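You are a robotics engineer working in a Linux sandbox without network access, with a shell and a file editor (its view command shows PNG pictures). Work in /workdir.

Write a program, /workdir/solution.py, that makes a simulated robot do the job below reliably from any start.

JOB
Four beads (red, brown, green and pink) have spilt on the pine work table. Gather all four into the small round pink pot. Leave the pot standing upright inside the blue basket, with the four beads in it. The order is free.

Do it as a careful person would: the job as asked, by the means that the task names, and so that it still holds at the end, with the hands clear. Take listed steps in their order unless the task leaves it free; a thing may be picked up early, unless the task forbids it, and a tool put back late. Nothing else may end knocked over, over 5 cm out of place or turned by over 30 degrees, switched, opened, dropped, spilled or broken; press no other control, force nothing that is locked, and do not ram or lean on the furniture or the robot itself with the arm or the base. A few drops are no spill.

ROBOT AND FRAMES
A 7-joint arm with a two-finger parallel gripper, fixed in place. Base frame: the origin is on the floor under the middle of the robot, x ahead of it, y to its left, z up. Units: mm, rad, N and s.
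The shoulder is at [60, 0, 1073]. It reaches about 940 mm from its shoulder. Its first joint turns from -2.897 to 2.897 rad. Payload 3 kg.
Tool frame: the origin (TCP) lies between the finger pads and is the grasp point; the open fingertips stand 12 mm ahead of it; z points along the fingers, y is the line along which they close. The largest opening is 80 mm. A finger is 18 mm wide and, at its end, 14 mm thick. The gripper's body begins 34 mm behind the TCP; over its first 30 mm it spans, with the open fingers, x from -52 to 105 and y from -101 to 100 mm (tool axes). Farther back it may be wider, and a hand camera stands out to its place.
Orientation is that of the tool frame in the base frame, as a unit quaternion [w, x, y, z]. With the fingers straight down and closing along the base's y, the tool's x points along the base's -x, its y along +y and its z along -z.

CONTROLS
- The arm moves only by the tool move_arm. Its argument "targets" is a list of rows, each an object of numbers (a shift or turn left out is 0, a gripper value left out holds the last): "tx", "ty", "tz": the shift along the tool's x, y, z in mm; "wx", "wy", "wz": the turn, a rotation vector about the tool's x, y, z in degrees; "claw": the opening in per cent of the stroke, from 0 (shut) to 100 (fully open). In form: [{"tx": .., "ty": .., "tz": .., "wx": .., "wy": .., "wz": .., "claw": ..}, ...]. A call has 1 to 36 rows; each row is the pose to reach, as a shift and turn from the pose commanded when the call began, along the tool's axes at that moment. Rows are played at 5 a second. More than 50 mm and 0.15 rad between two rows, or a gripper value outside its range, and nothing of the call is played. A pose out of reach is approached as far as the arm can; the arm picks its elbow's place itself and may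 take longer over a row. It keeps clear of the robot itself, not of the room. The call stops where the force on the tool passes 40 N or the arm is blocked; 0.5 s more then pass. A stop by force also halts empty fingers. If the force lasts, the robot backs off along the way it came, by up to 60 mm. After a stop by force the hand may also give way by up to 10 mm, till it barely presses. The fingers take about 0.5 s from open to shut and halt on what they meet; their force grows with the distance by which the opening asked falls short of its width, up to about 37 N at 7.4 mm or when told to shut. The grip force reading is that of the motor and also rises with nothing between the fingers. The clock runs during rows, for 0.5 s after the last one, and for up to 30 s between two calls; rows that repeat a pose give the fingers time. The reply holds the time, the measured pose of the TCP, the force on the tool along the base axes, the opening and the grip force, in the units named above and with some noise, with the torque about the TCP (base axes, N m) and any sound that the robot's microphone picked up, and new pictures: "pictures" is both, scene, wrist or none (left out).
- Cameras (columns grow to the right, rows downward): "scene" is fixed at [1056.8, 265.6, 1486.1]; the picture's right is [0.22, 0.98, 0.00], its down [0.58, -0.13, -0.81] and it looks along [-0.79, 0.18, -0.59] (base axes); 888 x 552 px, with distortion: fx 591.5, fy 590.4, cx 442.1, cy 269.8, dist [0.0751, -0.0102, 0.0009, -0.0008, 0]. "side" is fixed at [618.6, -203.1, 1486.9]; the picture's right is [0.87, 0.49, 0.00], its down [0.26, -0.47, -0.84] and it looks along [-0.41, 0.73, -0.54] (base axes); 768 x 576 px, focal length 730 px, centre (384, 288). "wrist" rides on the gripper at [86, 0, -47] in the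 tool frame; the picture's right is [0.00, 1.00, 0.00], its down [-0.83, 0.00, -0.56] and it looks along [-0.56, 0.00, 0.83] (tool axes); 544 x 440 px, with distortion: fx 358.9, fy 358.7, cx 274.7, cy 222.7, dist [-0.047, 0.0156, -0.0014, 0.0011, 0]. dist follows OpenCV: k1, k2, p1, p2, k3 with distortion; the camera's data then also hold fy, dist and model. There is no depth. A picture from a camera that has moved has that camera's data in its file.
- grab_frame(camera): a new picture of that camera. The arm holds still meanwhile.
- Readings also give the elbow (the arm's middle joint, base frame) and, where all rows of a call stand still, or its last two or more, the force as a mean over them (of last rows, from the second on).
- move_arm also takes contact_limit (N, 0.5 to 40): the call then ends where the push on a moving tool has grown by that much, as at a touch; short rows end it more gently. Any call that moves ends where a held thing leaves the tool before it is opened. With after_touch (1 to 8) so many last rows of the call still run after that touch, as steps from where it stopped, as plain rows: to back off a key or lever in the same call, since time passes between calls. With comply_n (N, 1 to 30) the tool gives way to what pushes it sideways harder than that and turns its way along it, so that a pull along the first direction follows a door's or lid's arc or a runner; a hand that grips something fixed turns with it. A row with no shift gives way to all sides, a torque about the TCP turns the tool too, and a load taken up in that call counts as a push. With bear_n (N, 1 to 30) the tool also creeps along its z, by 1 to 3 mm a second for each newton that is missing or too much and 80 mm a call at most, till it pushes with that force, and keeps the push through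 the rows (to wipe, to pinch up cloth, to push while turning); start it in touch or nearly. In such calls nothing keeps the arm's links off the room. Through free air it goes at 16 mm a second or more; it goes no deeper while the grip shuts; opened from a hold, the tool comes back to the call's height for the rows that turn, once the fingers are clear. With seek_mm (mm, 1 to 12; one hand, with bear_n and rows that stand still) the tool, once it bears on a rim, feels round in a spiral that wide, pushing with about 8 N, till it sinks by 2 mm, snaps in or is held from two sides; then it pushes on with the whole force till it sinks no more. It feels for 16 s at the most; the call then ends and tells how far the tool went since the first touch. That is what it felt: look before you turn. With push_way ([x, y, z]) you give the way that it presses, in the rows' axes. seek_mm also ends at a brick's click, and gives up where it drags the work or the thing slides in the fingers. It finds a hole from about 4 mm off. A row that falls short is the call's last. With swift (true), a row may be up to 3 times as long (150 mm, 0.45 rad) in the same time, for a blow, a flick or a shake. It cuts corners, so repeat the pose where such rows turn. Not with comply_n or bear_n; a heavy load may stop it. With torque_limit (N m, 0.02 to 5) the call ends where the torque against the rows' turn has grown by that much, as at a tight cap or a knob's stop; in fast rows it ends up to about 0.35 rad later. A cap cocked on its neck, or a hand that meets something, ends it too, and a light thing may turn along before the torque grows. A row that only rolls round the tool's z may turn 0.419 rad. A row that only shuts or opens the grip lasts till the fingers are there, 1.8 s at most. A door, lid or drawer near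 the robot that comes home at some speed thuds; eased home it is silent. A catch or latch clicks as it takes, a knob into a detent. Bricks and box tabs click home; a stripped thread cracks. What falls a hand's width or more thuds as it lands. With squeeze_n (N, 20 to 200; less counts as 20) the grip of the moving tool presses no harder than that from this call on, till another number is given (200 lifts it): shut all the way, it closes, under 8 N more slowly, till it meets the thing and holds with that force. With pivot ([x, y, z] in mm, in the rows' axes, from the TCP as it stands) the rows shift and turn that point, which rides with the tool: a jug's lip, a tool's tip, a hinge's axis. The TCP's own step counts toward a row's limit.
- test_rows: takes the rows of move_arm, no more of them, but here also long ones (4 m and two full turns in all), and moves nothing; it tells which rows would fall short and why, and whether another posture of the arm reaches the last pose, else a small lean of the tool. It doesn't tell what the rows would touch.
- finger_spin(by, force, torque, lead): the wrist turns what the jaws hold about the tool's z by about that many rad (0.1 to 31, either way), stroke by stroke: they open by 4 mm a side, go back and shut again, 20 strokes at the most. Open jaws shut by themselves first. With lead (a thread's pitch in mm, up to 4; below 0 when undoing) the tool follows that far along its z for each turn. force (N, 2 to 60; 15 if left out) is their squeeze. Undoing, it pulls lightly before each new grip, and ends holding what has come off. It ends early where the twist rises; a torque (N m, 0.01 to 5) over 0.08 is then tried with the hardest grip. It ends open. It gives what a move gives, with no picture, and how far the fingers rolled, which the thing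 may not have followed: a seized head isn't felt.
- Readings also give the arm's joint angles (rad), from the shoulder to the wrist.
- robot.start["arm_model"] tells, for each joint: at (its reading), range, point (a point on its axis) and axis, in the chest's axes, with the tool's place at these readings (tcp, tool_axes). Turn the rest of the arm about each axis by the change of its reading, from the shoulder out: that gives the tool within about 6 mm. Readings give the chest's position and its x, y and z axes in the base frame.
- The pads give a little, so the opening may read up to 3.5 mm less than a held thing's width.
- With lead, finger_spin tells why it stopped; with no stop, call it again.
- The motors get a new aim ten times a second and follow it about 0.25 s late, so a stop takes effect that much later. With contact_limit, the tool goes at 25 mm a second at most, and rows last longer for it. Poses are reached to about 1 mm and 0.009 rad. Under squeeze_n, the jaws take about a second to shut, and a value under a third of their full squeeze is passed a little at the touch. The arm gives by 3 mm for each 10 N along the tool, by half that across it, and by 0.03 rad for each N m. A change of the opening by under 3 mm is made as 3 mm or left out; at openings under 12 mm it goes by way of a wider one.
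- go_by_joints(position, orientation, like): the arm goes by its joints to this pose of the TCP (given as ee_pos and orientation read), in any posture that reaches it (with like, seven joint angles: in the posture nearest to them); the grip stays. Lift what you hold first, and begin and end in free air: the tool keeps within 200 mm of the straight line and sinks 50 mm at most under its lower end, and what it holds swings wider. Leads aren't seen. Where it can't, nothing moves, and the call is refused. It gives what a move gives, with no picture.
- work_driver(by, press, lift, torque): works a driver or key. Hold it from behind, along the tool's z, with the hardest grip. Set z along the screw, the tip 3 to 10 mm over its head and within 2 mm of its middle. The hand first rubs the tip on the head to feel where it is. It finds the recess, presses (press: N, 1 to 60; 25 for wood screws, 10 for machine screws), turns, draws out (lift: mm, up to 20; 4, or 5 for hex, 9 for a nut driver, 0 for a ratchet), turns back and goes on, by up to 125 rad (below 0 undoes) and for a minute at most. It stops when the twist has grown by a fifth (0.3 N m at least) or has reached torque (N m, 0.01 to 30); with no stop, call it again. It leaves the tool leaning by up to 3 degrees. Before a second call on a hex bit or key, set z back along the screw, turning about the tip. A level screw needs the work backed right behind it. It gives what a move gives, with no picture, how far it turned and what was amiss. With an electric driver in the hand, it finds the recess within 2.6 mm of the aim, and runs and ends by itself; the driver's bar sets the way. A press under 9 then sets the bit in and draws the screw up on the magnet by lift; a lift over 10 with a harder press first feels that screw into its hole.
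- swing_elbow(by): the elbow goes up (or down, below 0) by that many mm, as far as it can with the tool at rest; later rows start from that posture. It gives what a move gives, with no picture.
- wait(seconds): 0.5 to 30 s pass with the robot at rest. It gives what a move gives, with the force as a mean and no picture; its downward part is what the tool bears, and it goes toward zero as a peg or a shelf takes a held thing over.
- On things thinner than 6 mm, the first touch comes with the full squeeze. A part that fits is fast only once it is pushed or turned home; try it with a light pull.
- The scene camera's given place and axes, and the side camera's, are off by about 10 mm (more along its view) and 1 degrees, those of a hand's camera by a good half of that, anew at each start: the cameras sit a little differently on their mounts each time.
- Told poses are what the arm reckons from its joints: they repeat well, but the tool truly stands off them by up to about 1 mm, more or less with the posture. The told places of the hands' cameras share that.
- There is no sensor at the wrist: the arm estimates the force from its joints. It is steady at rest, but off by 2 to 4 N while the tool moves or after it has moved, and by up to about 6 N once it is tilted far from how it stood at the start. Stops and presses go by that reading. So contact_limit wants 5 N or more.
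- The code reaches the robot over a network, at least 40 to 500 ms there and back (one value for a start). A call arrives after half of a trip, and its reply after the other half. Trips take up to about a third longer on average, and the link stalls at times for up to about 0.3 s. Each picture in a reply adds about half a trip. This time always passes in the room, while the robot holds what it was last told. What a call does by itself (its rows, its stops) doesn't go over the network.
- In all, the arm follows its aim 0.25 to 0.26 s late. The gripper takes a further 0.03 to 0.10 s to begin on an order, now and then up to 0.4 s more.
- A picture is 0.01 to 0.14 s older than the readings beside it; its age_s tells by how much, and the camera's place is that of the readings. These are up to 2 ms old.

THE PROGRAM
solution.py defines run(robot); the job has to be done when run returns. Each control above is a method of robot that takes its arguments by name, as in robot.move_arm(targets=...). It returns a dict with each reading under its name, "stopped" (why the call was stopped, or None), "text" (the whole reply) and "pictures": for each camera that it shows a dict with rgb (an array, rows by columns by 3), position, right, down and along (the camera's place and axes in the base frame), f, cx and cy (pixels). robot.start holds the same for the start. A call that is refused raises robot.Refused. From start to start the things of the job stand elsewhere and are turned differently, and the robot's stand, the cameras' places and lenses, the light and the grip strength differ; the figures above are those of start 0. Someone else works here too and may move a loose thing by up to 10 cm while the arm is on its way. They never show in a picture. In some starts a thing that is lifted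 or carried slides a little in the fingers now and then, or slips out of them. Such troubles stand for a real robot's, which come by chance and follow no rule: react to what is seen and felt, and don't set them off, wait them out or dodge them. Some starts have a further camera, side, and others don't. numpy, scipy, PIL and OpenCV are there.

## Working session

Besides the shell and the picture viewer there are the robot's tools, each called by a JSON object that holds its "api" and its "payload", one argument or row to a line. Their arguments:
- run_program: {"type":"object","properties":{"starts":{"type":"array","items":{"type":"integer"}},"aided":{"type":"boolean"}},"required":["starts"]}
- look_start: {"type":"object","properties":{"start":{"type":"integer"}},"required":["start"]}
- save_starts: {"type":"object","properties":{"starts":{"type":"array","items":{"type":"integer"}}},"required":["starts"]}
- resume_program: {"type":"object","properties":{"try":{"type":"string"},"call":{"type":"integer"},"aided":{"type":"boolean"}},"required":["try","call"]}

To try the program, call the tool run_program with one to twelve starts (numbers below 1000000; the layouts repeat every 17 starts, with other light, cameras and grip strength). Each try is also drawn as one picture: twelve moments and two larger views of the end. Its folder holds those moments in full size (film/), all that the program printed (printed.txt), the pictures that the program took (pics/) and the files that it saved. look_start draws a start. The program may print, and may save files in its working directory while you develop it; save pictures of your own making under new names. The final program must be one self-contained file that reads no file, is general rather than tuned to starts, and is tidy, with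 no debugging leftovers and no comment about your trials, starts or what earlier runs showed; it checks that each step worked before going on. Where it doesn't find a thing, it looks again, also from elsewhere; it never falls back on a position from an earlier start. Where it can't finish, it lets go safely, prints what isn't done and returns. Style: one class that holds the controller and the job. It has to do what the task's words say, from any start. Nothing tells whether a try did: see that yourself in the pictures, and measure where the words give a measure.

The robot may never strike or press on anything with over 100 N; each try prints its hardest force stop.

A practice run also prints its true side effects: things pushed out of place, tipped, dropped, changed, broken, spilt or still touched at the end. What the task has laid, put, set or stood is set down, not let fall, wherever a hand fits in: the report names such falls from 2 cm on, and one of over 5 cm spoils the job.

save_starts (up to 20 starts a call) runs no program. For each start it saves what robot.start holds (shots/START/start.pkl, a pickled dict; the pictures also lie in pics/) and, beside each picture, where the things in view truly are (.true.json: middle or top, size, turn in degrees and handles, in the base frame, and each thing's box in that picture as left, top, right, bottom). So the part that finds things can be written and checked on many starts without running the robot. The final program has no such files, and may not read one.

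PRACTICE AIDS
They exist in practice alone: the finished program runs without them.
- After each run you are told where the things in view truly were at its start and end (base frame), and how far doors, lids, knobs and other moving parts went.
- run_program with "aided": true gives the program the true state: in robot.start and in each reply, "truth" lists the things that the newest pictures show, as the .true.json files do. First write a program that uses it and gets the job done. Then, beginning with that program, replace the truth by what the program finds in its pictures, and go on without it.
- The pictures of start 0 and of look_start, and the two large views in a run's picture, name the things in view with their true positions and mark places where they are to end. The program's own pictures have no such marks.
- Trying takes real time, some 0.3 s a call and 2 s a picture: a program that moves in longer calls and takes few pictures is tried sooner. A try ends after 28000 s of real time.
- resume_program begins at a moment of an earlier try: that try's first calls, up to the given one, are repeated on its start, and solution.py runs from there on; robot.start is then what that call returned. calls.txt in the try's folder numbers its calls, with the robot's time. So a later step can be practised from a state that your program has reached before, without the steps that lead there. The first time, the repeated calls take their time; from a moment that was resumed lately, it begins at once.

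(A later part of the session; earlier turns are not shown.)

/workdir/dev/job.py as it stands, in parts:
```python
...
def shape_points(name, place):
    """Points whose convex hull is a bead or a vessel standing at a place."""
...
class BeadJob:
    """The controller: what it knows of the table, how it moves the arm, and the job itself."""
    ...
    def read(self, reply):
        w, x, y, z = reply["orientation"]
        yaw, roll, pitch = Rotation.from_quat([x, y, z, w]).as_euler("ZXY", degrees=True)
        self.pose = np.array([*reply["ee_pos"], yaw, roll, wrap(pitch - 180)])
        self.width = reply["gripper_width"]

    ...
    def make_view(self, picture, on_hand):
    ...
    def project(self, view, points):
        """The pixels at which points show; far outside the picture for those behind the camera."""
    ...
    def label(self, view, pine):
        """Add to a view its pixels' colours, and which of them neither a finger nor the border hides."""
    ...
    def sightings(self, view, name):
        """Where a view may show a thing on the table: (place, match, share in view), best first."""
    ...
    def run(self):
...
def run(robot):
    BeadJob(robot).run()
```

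View /workdir/runs/006_start34/film.png

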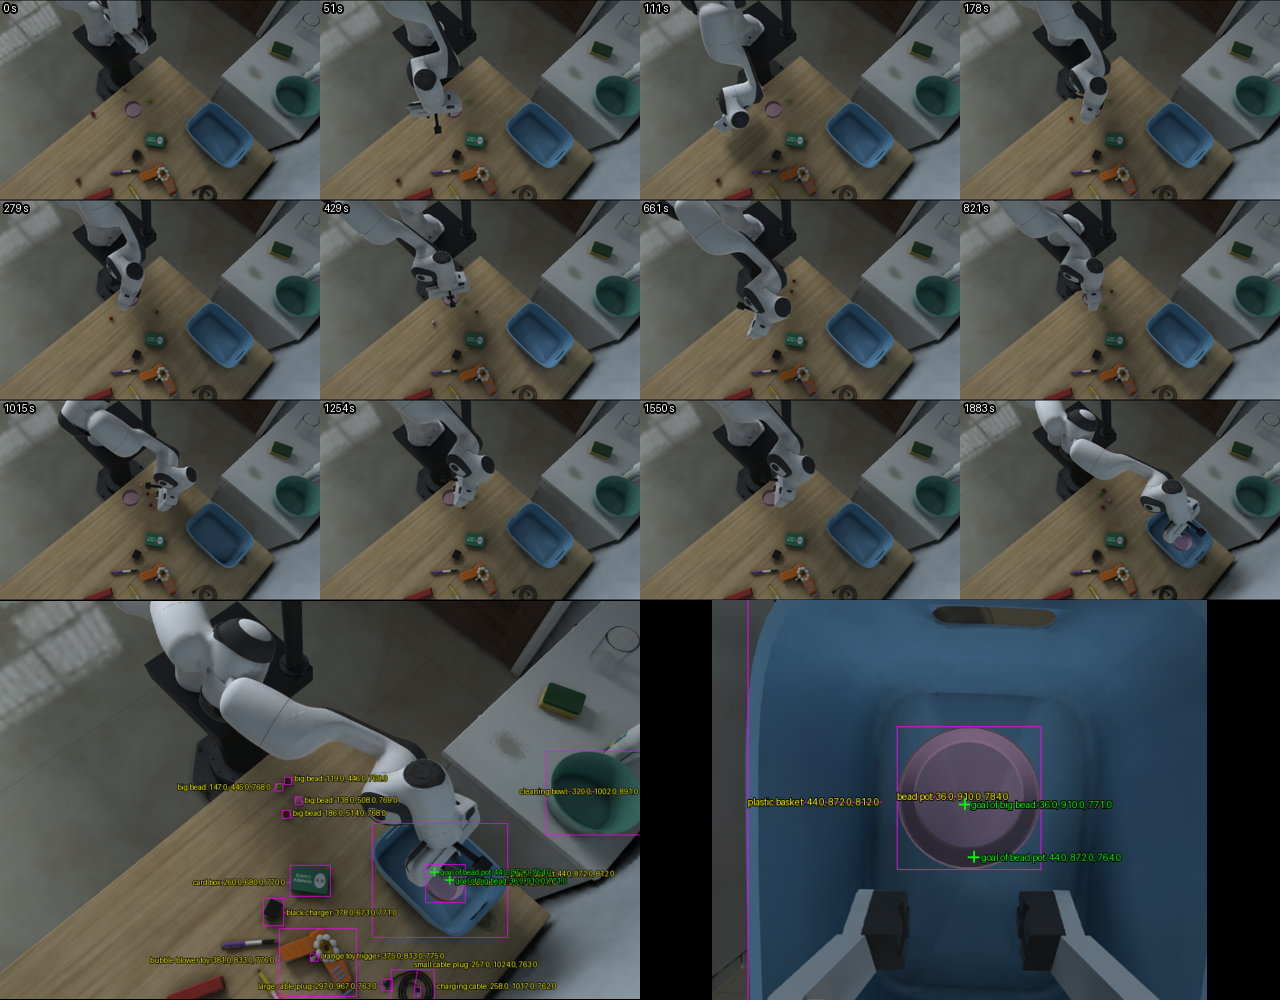

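```bash
cd /workdir && cat > dev/lg.py <<'EOF'
import pickle,sys,glob,cv2,numpy as np
sys.path.insert(0,'/workdir/dev')
np.set_printoptions(suppress=True,precision=1,linewidth=200)
def load(run):
    d=glob.glob(f'/workdir/runs/{int(run):03d}_*')[0]
    calls=pickle.load(open(d+'/log.pkl','rb'))
    return calls
def dec(rep):
    r=dict(rep); r['pictures']={c:{**p,'rgb':cv2.imdecode(p['rgb'],1)} for c,p in rep.get('pictures',{}).items()}
    return r
def sheet(calls,idx,path,n=4,w=400):
    ims=[]
    for i in idx:
        for c,p in dec(calls[i][2])['pictures'].items():
            im=p['rgb'][...,::-1].copy(); im=cv2.resize(im,(w,int(w*0.8)),interpolation=cv2.INTER_AREA)
            cv2.putText(im,str(i),(4,18),0,0.6,(0,255,255),2); ims.append(im)
    while len(ims)%n: ims.append(ims[0]*0)
    cv2.imwrite(path,np.vstack([np.hstack(ims[i:i+n]) for i in range(0,len(ims),n)]))
if __name__=='__main__':
    calls=load(sys.argv[1]); a,b=int(sys.argv[2]),int(sys.argv[3])
    from scipy.spatial.transform import Rotation
    for i in range(a,min(b+1,len(calls))):
        name,kw,rep=calls[i]
        if 'ee_pos' in rep:
            w,x,y,z=rep['orientation']; e=Rotation.from_quat([x,y,z,w]).as_euler('ZXY',degrees=True); e[2]=(e[2])%360-180
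            print(i,name,len(kw.get('targets',[])),{k:v for k,v in kw.items() if k!='targets'},rep['time'],np.array(rep['ee_pos']),e,'w',rep['gripper_width'],'gf',rep['gripper_force'],'F',np.array(rep['force']),(rep['stopped'] or '')[:60])
        else: print(i,name,rep['text'][:100])
    idx=[i for i in range(a,min(b+1,len(calls))) if calls[i][2].get('pictures')]
    if idx: sheet(calls,idx[:int(sys.argv[4]) if len(sys.argv)>4 else 16],'/workdir/pics/sheet.png')
EOF
python3 dev/lg.py 6 31 72; python3 - <<'EOF'
import sys; sys.path.insert(0,'/workdir/dev')
from lg import *
c=load(6)
for i in (43,173,174,179): print(i,c[i][2]['text'][:700],'\n')
EOF
```

```text
31 grab_frame taken
32 move_arm 13 {} 93.8 [284.6 610.5 986.7] [-141.8   -0.1   29.9] w 80.0 gf 0.0 F [-0.6 -0.5  1.5] 
33 move_arm 13 {} 97.1 [358.5 352.6 900.1] [-162.6    0.1   29.9] w 80.0 gf 0.0 F [-0.6 -0.3  1.1] 
34 grab_frame taken
35 test_rows every row is in reach
36 move_arm 3 {} 99.7 [358.5 352.6 900.2] [-162.7    0.1   29.8] w 29.8 gf 0.0 F [-0.4 -0.3  1.2] 
37 move_arm 24 {} 105.2 [392.2 363.7 818.5] [90.2 -0.3 32. ] w 29.8 gf 0.0 F [-0.1 -3.1 -0.1] 
38 grab_frame taken
39 move_arm 10 {'contact_limit': 8} 108.5 [392.5 362.4 779.3] [90.2 -0.3 32. ] w 29.8 gf 0.0 F [-1.6  0.9  0.1] 
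40 move_arm 4 {'contact_limit': 8} 110.0 [392.7 362.1 776.2] [89.9  0.2 31.9] w 29.8 gf 0.0 F [-0.2 -2.2  0.9] 
41 move_arm 3 {} 111.5 [392.3 362.5 776.3] [89.9  0.2 31.9] w 17.1 gf 26.1 F [-0.2 -1.7  0.9] 
42 test_rows every row is in reach
43 move_arm 19 {} 115.7 [315.7 442.8 793.9] [105.6   0.1  15.1] w 0.0 gf 20.4 F [-1.1 -1.7 -0.3] stopped in row 9: the held thing left the tool; the commande
44 move_arm 3 {} 117.2 [315.7 442.7 793.9] [105.5   0.2  15.1] w 13.9 gf 0.1 F [-1.3 -2.1 -0.4] 
45 move_arm 11 {} 120.1 [315.7 442.4 909. ] [105.5   0.2  15. ] w 13.9 gf 0.1 F [-1.1 -2.7 -1. ] 
46 move_arm 24 {} 125.7 [598.9 578.9 899.5] [165.2   0.3  30.1] w 13.9 gf 0.1 F [-0.4 -0.7 -2. ] 
47 grab_frame taken
48 test_rows every row is in reach
49 move_arm 3 {} 128.2 [598.9 579.  899.6] [165.2   0.3  30.1] w 30.1 gf 0.2 F [-0.3 -0.8 -2. ] 
50 move_arm 23 {} 133.5 [632.3 570.1 817.2] [104.8  -0.1 -11.8] w 30.1 gf 0.0 F [ 0.7 -0.2  0.4] 
51 grab_frame taken
52 move_arm 10 {'contact_limit': 8} 136.8 [631.7 566.7 777.9] [104.8   0.2 -12.3] w 30.1 gf 0.0 F [-1.1 -0.2 -0.6] 
53 move_arm 4 {'contact_limit': 8} 138.3 [632.1 567.2 774.5] [105.3  -0.1 -11.9] w 30.1 gf 0.1 F [-0.5 -1.3  0.4] 
54 move_arm 3 {} 139.8 [632.2 567.2 774.6] [105.3  -0.1 -11.9] w 18.0 gf 25.8 F [-0.5 -1.4  0.4] 
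55 test_rows every row is in reach
56 move_arm 16 {} 145.7 [402.7 553.  788.3] [113.3  -0.1   1. ] w 18.0 gf 26.1 F [-0.4 -1.1 -2.7] 
57 move_arm 16 {} 149.6 [238.  486.1 822.9] [119.6   0.1  11.9] w 18.0 gf 26.3 F [-1.4 -1.  -2. ] 
58 grab_frame taken
59 move_arm 15 {} 153.8 [210.9 520.8 899.2] [130.7  -0.2  30.1] w 18.0 gf 26.1 F [ 0.3 -1.7 -0.3] 
60 grab_frame taken
61 test_rows every row is in reach
62 move_arm 13 {} 159.3 [239.  484.8 821.9] [120.2   0.1  11.8] w 18.0 gf 26.2 F [-1.3 -1.2 -0.6] 
63 grab_frame taken
64 move_arm 13 {} 163.2 [210.7 520.9 899.3] [130.7  -0.2  30.2] w 18.0 gf 26.2 F [-1.2 -2.  -0.3] 
65 grab_frame taken
66 test_rows every row is in reach
67 move_arm 13 {} 168.7 [239.  485.3 822.5] [120.1  -0.   12. ] w 18.0 gf 26.1 F [-0.6 -1.1 -0.9] 
68 grab_frame taken
69 move_arm 13 {} 172.5 [212.1 521.  899.2] [130.7   0.3  29.9] w 18.0 gf 26.4 F [ 0.6 -2.  -0.5] 
70 grab_frame taken
71 test_rows every row is in reach
72 move_arm 13 {} 178.0 [238.6 484.9 822.4] [119.9  -0.1  12. ] w 18.0 gf 26.1 F [-0.1 -1.1 -0.6] 
43 time: 115.7
ee_pos: [315.7, 442.8, 793.9]
orientation: [0.08, 0.79, -0.599, 0.104]
force: [-1.1, -1.7, -0.3]
moment: [0.31, -0.07, -0.01]
gripper_width: 0.0
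gripper_force: 20.4
joint angles: [1.112, 0.471, -0.03, 2.194, -0.264, 0.688, -0.538]
elbow: [158.0, 194.1, 1317.1]
joints allow a turn about the tool's z of: [3.491, -3.665]
chest position: [0.1, 0.1, 1073.0]
chest axes: [[1.0, 0.0, -0.0001], [0.0, 1.0, -0.0001], [0.0001, 0.0001, 1.0]]
stopped in row 9: the held thing left the tool; the commanded pose is now the measured one 

173 time: 380.1
ee_pos: [100.3, 430.1, 801.5]
orientation: [-0.151, 0.782, 0.568, 0.207]
force: [0.7, -0.2, -0.8]
moment: [0.02, 0.14, 0.06]
gripper_width: 17.1
gripper_force: 25.9
joint angles: [1.948, 0.449, -0.382, 2.805, 0.045, -0.571, -2.8]
elbow: [13.0, 203.0, 1325.0]
out of reach, approached as far as the arm can: row 12 (row 12: joint 6 at its end (1 is at the shoulder); short by 16.0 mm and 0.0 rad)
joints allow a turn about the tool's z of: [5.061, -1.047]
chest position: [0.0, 0.0, 1073.0]
chest axes: [[1.0, 0.0001, 0.0], [-0.0001, 1.0, 0.0], [0.0, 0.0, 1.0]] 

174 time: 381.4
ee_pos: [101.3, 430.7, 798.4]
orientation: [-0.15, 0.783, 0.567, 0.207]
force: [-0.5, 0.6, 0.6]
moment: [-0.16, 0.02, 0.01]
gripper_width: 17.1
gripper_force: 25.5
joint angles: [1.984, 0.469, -0.429, 2.8, -0.003, -0.576, -2.751]
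elbow: [7.2, 206.1, 1320.9]
out of reach, approached as far as the arm can: row 1 (row 1: joint 6 at its end (1 is at the shoulder); short by 10.0 mm and 0.0 rad)
joints allow a turn about the tool's z of: [5.061, -1.047]
chest position: [0.0, 0.0, 1073.0]
chest axes: [[1.0, 0.0, 0.0], [0.0, 1.0, 0.0], [0.0, 0.0, 1.0]] 

179 time: 391.3
ee_pos: [325.6, 418.2, 899.6]
orientation: [-0.123, 0.847, 0.466, 0.225]
force: [1.0, -0.1, -1.3]
mean force: [0.96, -0.15, -1.27]
moment: [0.15, 0.15, 0.11]
gripper_width: 30.1
gripper_force: 0.1
joint angles: [1.344, 0.145, -0.459, 2.676, -0.553, -0.213, -2.669]
elbow: [122.1, 107.1, 1375.0]
joints allow a turn about the tool's z of: [6.283, -1.92]
chest position: [0.0, 0.0, 1073.0]
chest axes: [[1.0, 0.0, 0.0], [0.0, 1.0, 0.0], [0.0, 0.0, 1.0]]
heard: thud 
```

View /workdir/pics/sheet.png

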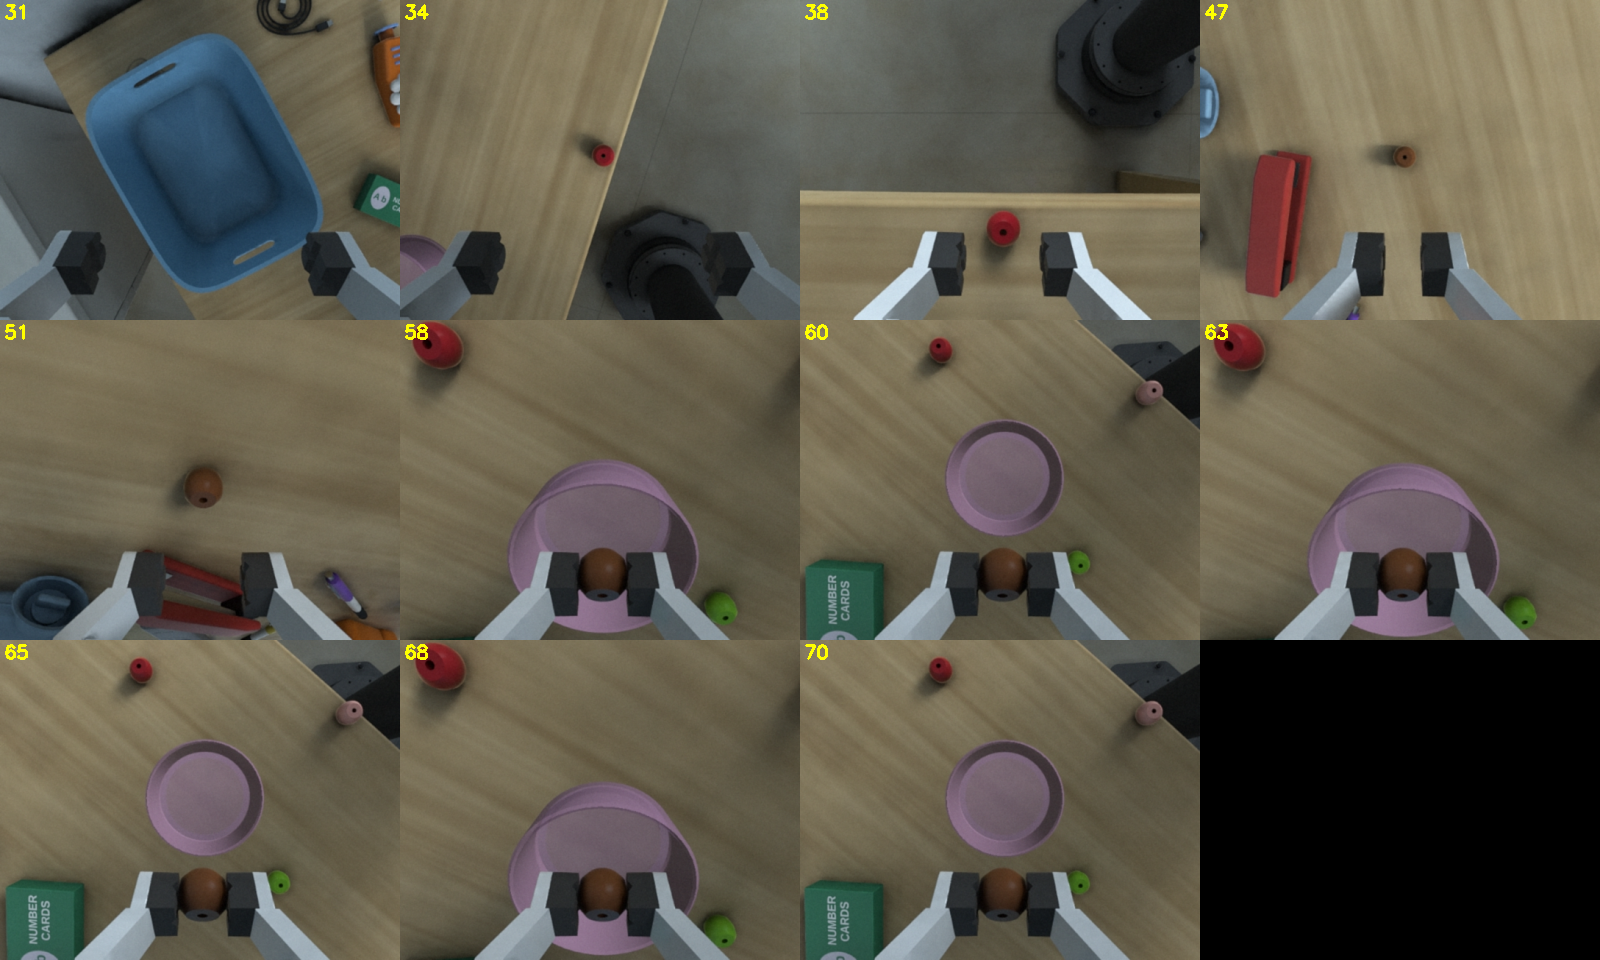

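```bash
cd /workdir && cat > dev/replay.py <<'EOF'
"""Replay a logged run against the solution that produced it (or a newer one), stopping at a call."""
import sys,importlib.util,glob,os
sys.path.insert(0,'/workdir/dev')
from lg import *
class Halt(Exception): pass
class Fake:
    class Refused(Exception): pass
    def __init__(s,calls,stop): s.calls=calls; s.i=0; s.stop=stop; s.start=dec(calls[0][2])
    def __getattr__(s,name):
        def call(**kw):
            if s.i>=s.stop or s.i+1>=len(s.calls): raise Halt('stop')
            if s.calls[s.i+1][0]!=name: raise Halt(f'diverged at {s.i+1}: {name} vs {s.calls[s.i+1][0]}')
            s.i+=1; return dec(s.calls[s.i][2])
        return call
def module(path='/workdir/dev/job.py'):
    sp=importlib.util.spec_from_file_location('job',path); m=importlib.util.module_from_spec(sp); sp.loader.exec_module(m); return m
def replay(run,stop,path='/workdir/dev/job.py'):
    m=module(path); calls=load(run); j=m.BeadJob(Fake(calls,stop))
    try: j.run()
    except Halt as h: print('halt',h)
    return m,j,calls
def view_at(j,calls,i):
    rep=dec(calls[i][2]); j.read(rep)
    v=j.label(j.make_view(rep['pictures']['wrist'],True),j.pine); v['rgb']=rep['pictures']['wrist']['rgb']; return v
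COL=np.array([(140,180,210),(128,128,128),(255,220,180),(0,140,255),(0,170,190),(230,130,230),(200,80,0),(0,0,255),(20,60,120),(0,220,0),(200,200,255),(0,0,0)]+[(0,0,0)]*4,np.uint8)
def overlay(m,j,v,things):
    a=v['rgb'][...,::-1].copy(); b=COL[v['labels']].copy(); b[~v['open']]//=3
    for n,p in things:
        h=cv2.convexHull((j.project(v,m.shape_points(n,p))*16).astype(np.int32))
        for im in (a,b): cv2.polylines(im,[h],True,(0,255,255),1,cv2.LINE_AA,4)
    return np.hstack([a,b])
EOF
cat > /tmp/t.py <<'EOF'
import sys; sys.path.insert(0,'/workdir/dev')
from replay import *
m,j,calls=replay(6,58)
ims=[]
for i,n in ((38,'red'),(47,'brown'),(51,'brown'),(58,'pot')):
    v=view_at(j,calls,i); s=j.sightings(v,n); print(i,[(p,round(a,2),round(b,2)) for p,a,b in s])
    ims.append(overlay(m,j,v,[(n,p) for p,_,_ in s[:1]]))
cv2.imwrite('/workdir/pics/o.png',np.vstack([np.hstack(ims[:2]),np.hstack(ims[2:])]))
EOF
time python3 /tmp/t.py
```

```text
Setback: the red bead slipped out of the fingers.
halt stopTraceback (most recent call last):
  File "/tmp/t.py", line 6, in <module>
    v=view_at(j,calls,i); s=j.sightings(v,n); print(i,[(p,round(a,2),round(b,2)) for p,a,b in s])
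  File "/workdir/dev/replay.py", line 23, in view_at
    rep=dec(calls[i][2]); j.read(rep)
                          ~~~~~~^^^^^
  File "/workdir/dev/job.py", line 187, in read
    w, x, y, z = reply["orientation"]
                 ~~~~~^^^^^^^^^^^^^^^
KeyError: 'orientation'

real	0m13.196s
user	0m13.795s
sys	0m1.589s
```

View /workdir/pics/o.png

```text
The path /workdir/pics/o.png does not exist. Please provide a valid path.
```

```bash
cd /workdir && sed -i "s/    rep=dec(calls\[i\]\[2\]); j.read(rep)/    rep=dec(calls[i][2]); j.read([c[2] for c in calls[:i+1] if 'ee_pos' in c[2]][-1])/" dev/replay.py && time python3 /tmp/t.py
```

```text
Setback: the red bead slipped out of the fingers.
halt stop
38 [(array([392.5, 362.7, 758.9,   0. ]), np.float64(0.83), 1.0)]
47 [(array([631.8, 569.1, 758.9,   0. ]), np.float64(0.84), 1.0)]
51 [(array([632.3, 566.5, 758.9,   0. ]), np.float64(0.7), 1.0), (array([425.8, 729.8, 758.9,   0. ]), np.float64(0.09), 1.0)]
58 [(array([233.5, 494.7, 758.9,   0. ]), np.float64(0.83), np.float64(0.6)), (array([186.7, 494.3, 758.9,   0. ]), np.float64(0.05), np.float64(0.57))]
real	0m14.335s
user	0m15.019s
sys	0m1.532s
```

View /workdir/pics/o.png

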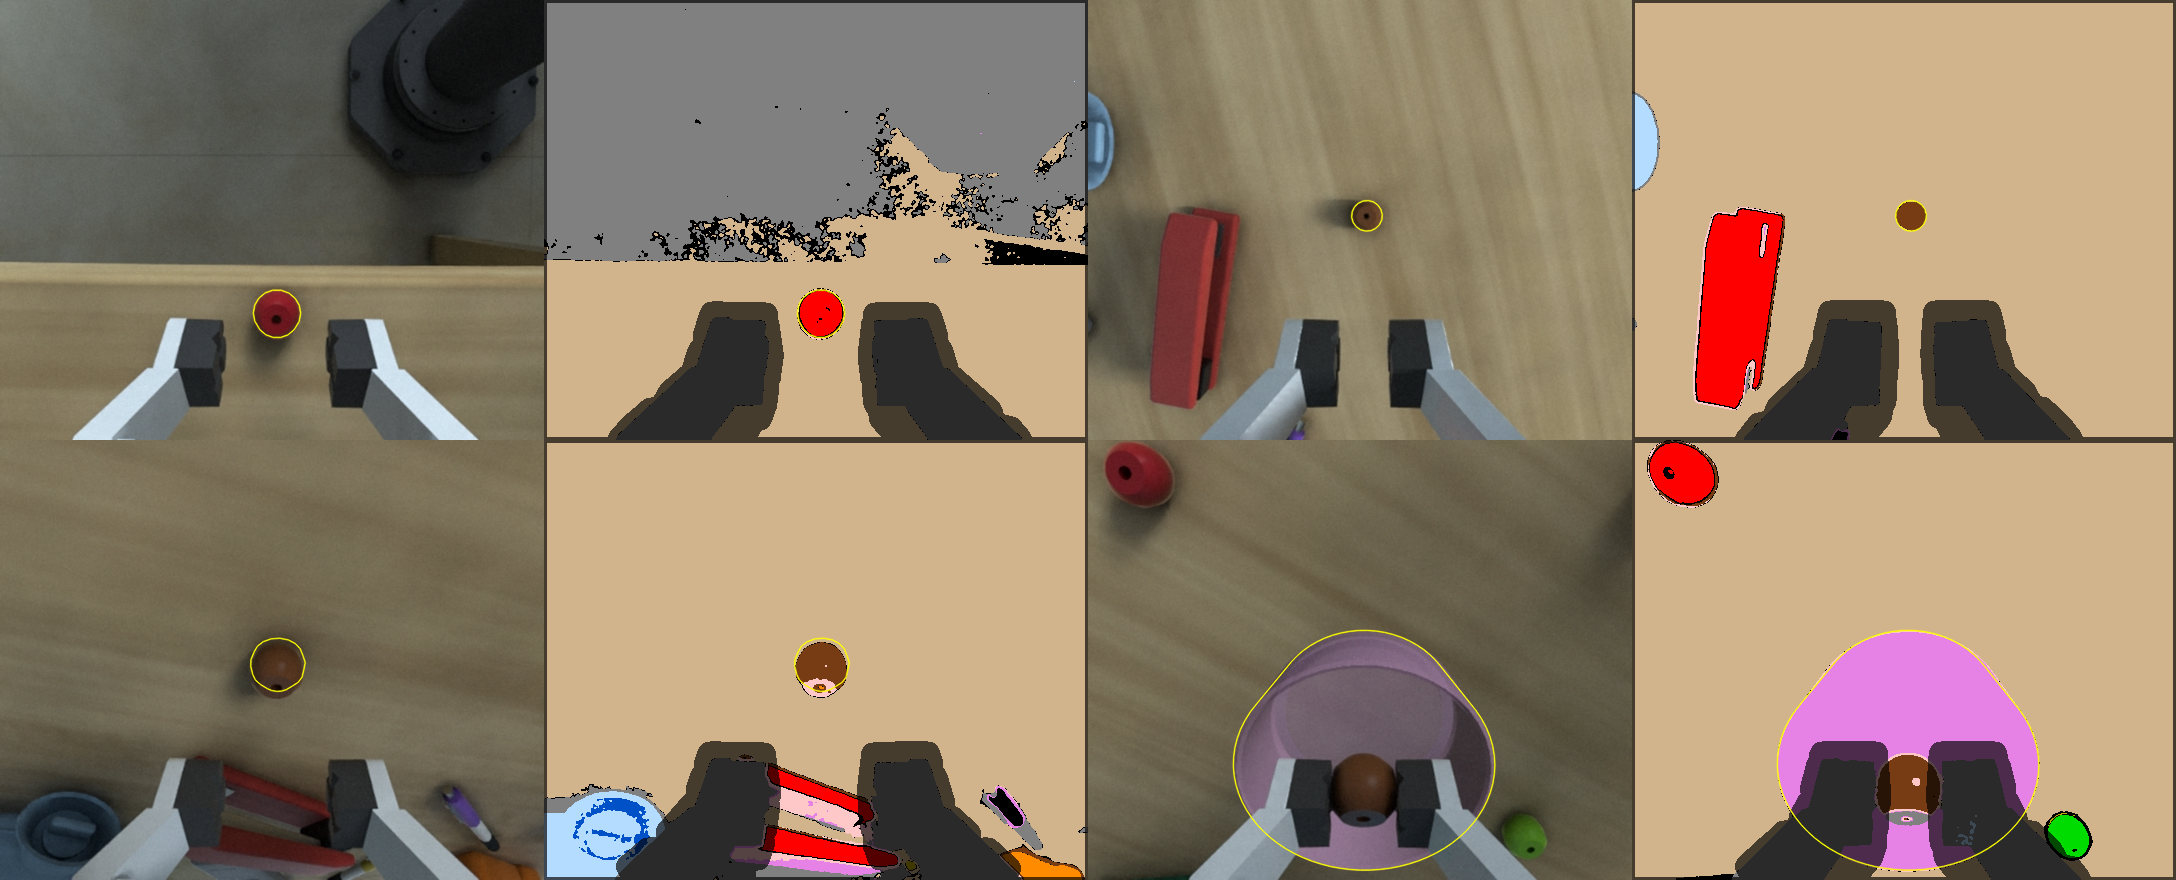

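```bash
cd /workdir && cat > /tmp/t.py <<'EOF'
import sys; sys.path.insert(0,'/workdir/dev')
from replay import *
m,j,calls=replay(6,58)
last=None
for i,c in enumerate(calls):
    if c[0]=='grab_frame' and i>58 and i<860:
        v=view_at(j,calls,i); s=j.sightings(v,'pot')
        if s and s[0][1]>0.78:
            p=s[0][0]
            if last is None or np.linalg.norm(p[:2]-last[:2])>3: print(i,p,s[0][1:]); last=p
EOF
time python3 /tmp/t.py; ls runs/006_start34/film
```

```text
Setback: the red bead slipped out of the fingers.
halt stop
60 [233.5 494.7 758.9   0. ] (np.float64(0.996028898138845), 1.0)
96 [201.  438.2 758.9   0. ] (np.float64(0.9975405092592593), np.float64(0.08640807942998659))
105 [134.8 513.6 758.9   0. ] (np.float64(0.8943054357204486), np.float64(0.0711810949235317))
107 [201.1 437.9 758.9   0. ] (np.float64(0.9955113663786862), 1.0)
110 [133.5 512.9 758.9   0. ] (np.float64(0.8961038961038961), np.float64(0.07076839899070347))
112 [201.  437.8 758.9   0. ] (np.float64(0.9962575568563478), 1.0)
181 [194.2 434.9 758.9   0. ] (np.float64(0.9781963258489516), np.float64(0.37786946637891494))
187 [200.9 437.8 758.9   0. ] (np.float64(0.8179640290342189), np.float64(0.5814713398471152))
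225 [197.9 430.6 758.9   0. ] (np.float64(0.9727524630541872), np.float64(0.1851738912390178))
231 [200.2 437.7 758.9   0. ] (np.float64(0.8215756244853143), np.float64(0.592489069708841))
275 [135.2 508.5 758.9   0. ] (np.float64(0.9153461217681401), np.float64(0.07484680797564607))
277 [200.8 437.7 758.9   0. ] (np.float64(0.9968786016135228), 1.0)
280 [172.4 531.5 758.9   0. ] (np.float64(0.8972300281011641), np.float64(0.07768009234646163))
282 [200.8 437.9 758.9   0. ] (np.float64(0.9962242508244515), 1.0)
285 [134.7 508.7 758.9   0. ] (np.float64(0.8954113269946259), np.float64(0.07401181419032613))
287 [200.7 437.8 758.9   0. ] (np.float64(0.9966799788288505), 1.0)
300 [171.8 532.2 758.9   0. ] (np.float64(0.8921933085501859), np.float64(0.07567206636538523))
302 [201.  437.7 758.9   0. ] (np.float64(0.9966893772190769), 1.0)
313 [193.9 440.5 758.9   0. ] (np.float64(0.9806301336275591), np.float64(0.26949397015702325))
319 [200.7 437.9 758.9   0. ] (np.float64(0.9841537542602158), np.float64(0.5807593457474987))
461 [180.9 526.  758.9   0. ] (np.float64(0.8962623951182304), np.float64(0.07724390228957839))
463 [201.  437.9 758.9   0. ] (np.float64(0.996144578313253), 1.0)
466 [135.9 499.4 758.9   0. ] (np.float64(0.8887200911507785), np.float64(0.07687811084861225))
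468 [200.8 437.8 758.9   0. ] (np.float64(0.9965932536826448), 1.0)
471 [179.  524.4 758.9   0. ] (np.float64(0.9119448698315467), np.float64(0.07767507209945096))
473 [200.9 437.6 758.9   0. ] (np.float64(0.9966454209996646), 1.0)
476 [181.4 525.4 758.9   0. ] (np.float64(0.8868211165970376), np.float64(0.07684609635928667))
478 [200.8 437.7 758.9   0. ] (np.float64(0.9961505148686364), 1.0)
583 [188.1 519.2 758.9   0. ] (np.float64(0.8495327102803738), np.float64(0.09041388932915485))
585 [201.2 437.6 758.9   0. ] (np.float64(0.9961898331243368), 1.0)
784 [146.6 500.9 758.9   0. ] (np.float64(0.9102685624012639), np.float64(0.09193056166014774))
786 [200.6 438.2 758.9   0. ] (np.float64(0.990013443441521), 1.0)
00_0s.png
01_51s.png
02_111s.png
03_178s.png
04_279s.png
05_429s.png
06_661s.png
07_821s.png
08_1015s.png
09_1254s.png
10_1550s.png
11_1883s.png
real	0m48.343s
user	0m47.935s
sys	0m2.663s
```

```bash
cd /workdir && python3 dev/lg.py 6 80 107
```

```text
80 grab_frame taken
81 test_rows every row is in reach
82 move_arm 13 {} 196.9 [239.  484.9 822.1] [119.8   0.2  11.8] w 18.0 gf 25.9 F [-0.5 -1.2 -0.7] 
83 grab_frame taken
84 move_arm 13 {} 200.8 [210.7 520.3 899.8] [130.9  -0.1  30.1] w 18.0 gf 26.8 F [-1.  -0.3  0.6] 
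85 grab_frame taken
86 move_arm 14 {} 205.3 [150.7 580.5 788.1] [130.9  -0.1  30.1] w 18.0 gf 25.6 F [ 1.3 -1.4 -0.7] 
87 move_arm 3 {'contact_limit': 8} 206.6 [150.7 580.5 788.1] [130.9  -0.1  30.1] w 18.0 gf 26.4 F [ 1.1 -1.4 -0.6] 
88 move_arm 14 {'contact_limit': 8} 210.1 [150.3 580.2 775.2] [131.   -0.2  30.1] w 18.0 gf 25.3 F [-1.4 -1.5  2.5] 
89 move_arm 3 {} 211.4 [150.1 580.4 774.9] [131.1  -0.1  30.1] w 23.2 gf 0.3 F [-0.6 -2.8  2. ] 
90 move_arm 13 {} 214.7 [150.3 580.1 907.7] [131.   -0.2  30. ] w 23.2 gf 0.1 F [-1.4 -0.6 -1.2] 
91 move_arm 7 {} 216.9 [109.8 529.1 900.1] [141.2   0.3  30.2] w 23.2 gf 0.1 F [-0.4 -1.5  1.2] 
92 grab_frame taken
93 test_rows every row is in reach
94 move_arm 3 {} 219.6 [109.8 529.1 900.1] [141.2   0.3  30.2] w 30.1 gf 0.1 F [-0.2 -1.4  1.1] 
95 move_arm 12 {} 222.7 [136.1 510.7 814.5] [135.   -0.3   0. ] w 30.1 gf 0.0 F [-1.  -1.9  0.2] 
96 grab_frame taken
97 move_arm 10 {'contact_limit': 8} 226.0 [136.1 510.  777.6] [135.   -0.2   0.2] w 30.1 gf 0.1 F [-1.6 -1.4  0.3] 
98 move_arm 5 {'contact_limit': 8} 227.7 [136.6 510.1 772.8] [135.    0.3  -0.4] w 30.1 gf 0.0 F [-1.1 -0.4  0.6] 
99 move_arm 3 {} 229.2 [136.6 510.1 772.7] [135.    0.3  -0.4] w 18.0 gf 26.1 F [-0.9 -0.1  0. ] 
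100 test_rows every row is in reach
101 move_arm 13 {} 234.0 [237.3 486.7 820.5] [120.4  -0.1  12. ] w 18.0 gf 25.9 F [-0.4 -2.  -1.3] 
102 grab_frame taken
103 test_rows every row is in reach
104 move_arm 9 {} 238.7 [207.2 429.3 820. ] [120.    0.3  12.1] w 18.0 gf 26.7 F [-1.   0.8 -0.5] 
105 grab_frame taken
106 move_arm 14 {} 242.8 [177.7 463.5 900.2] [131.8  -0.2  30. ] w 18.0 gf 25.6 F [-0.9 -1.6 -0.3] 
107 grab_frame taken
```

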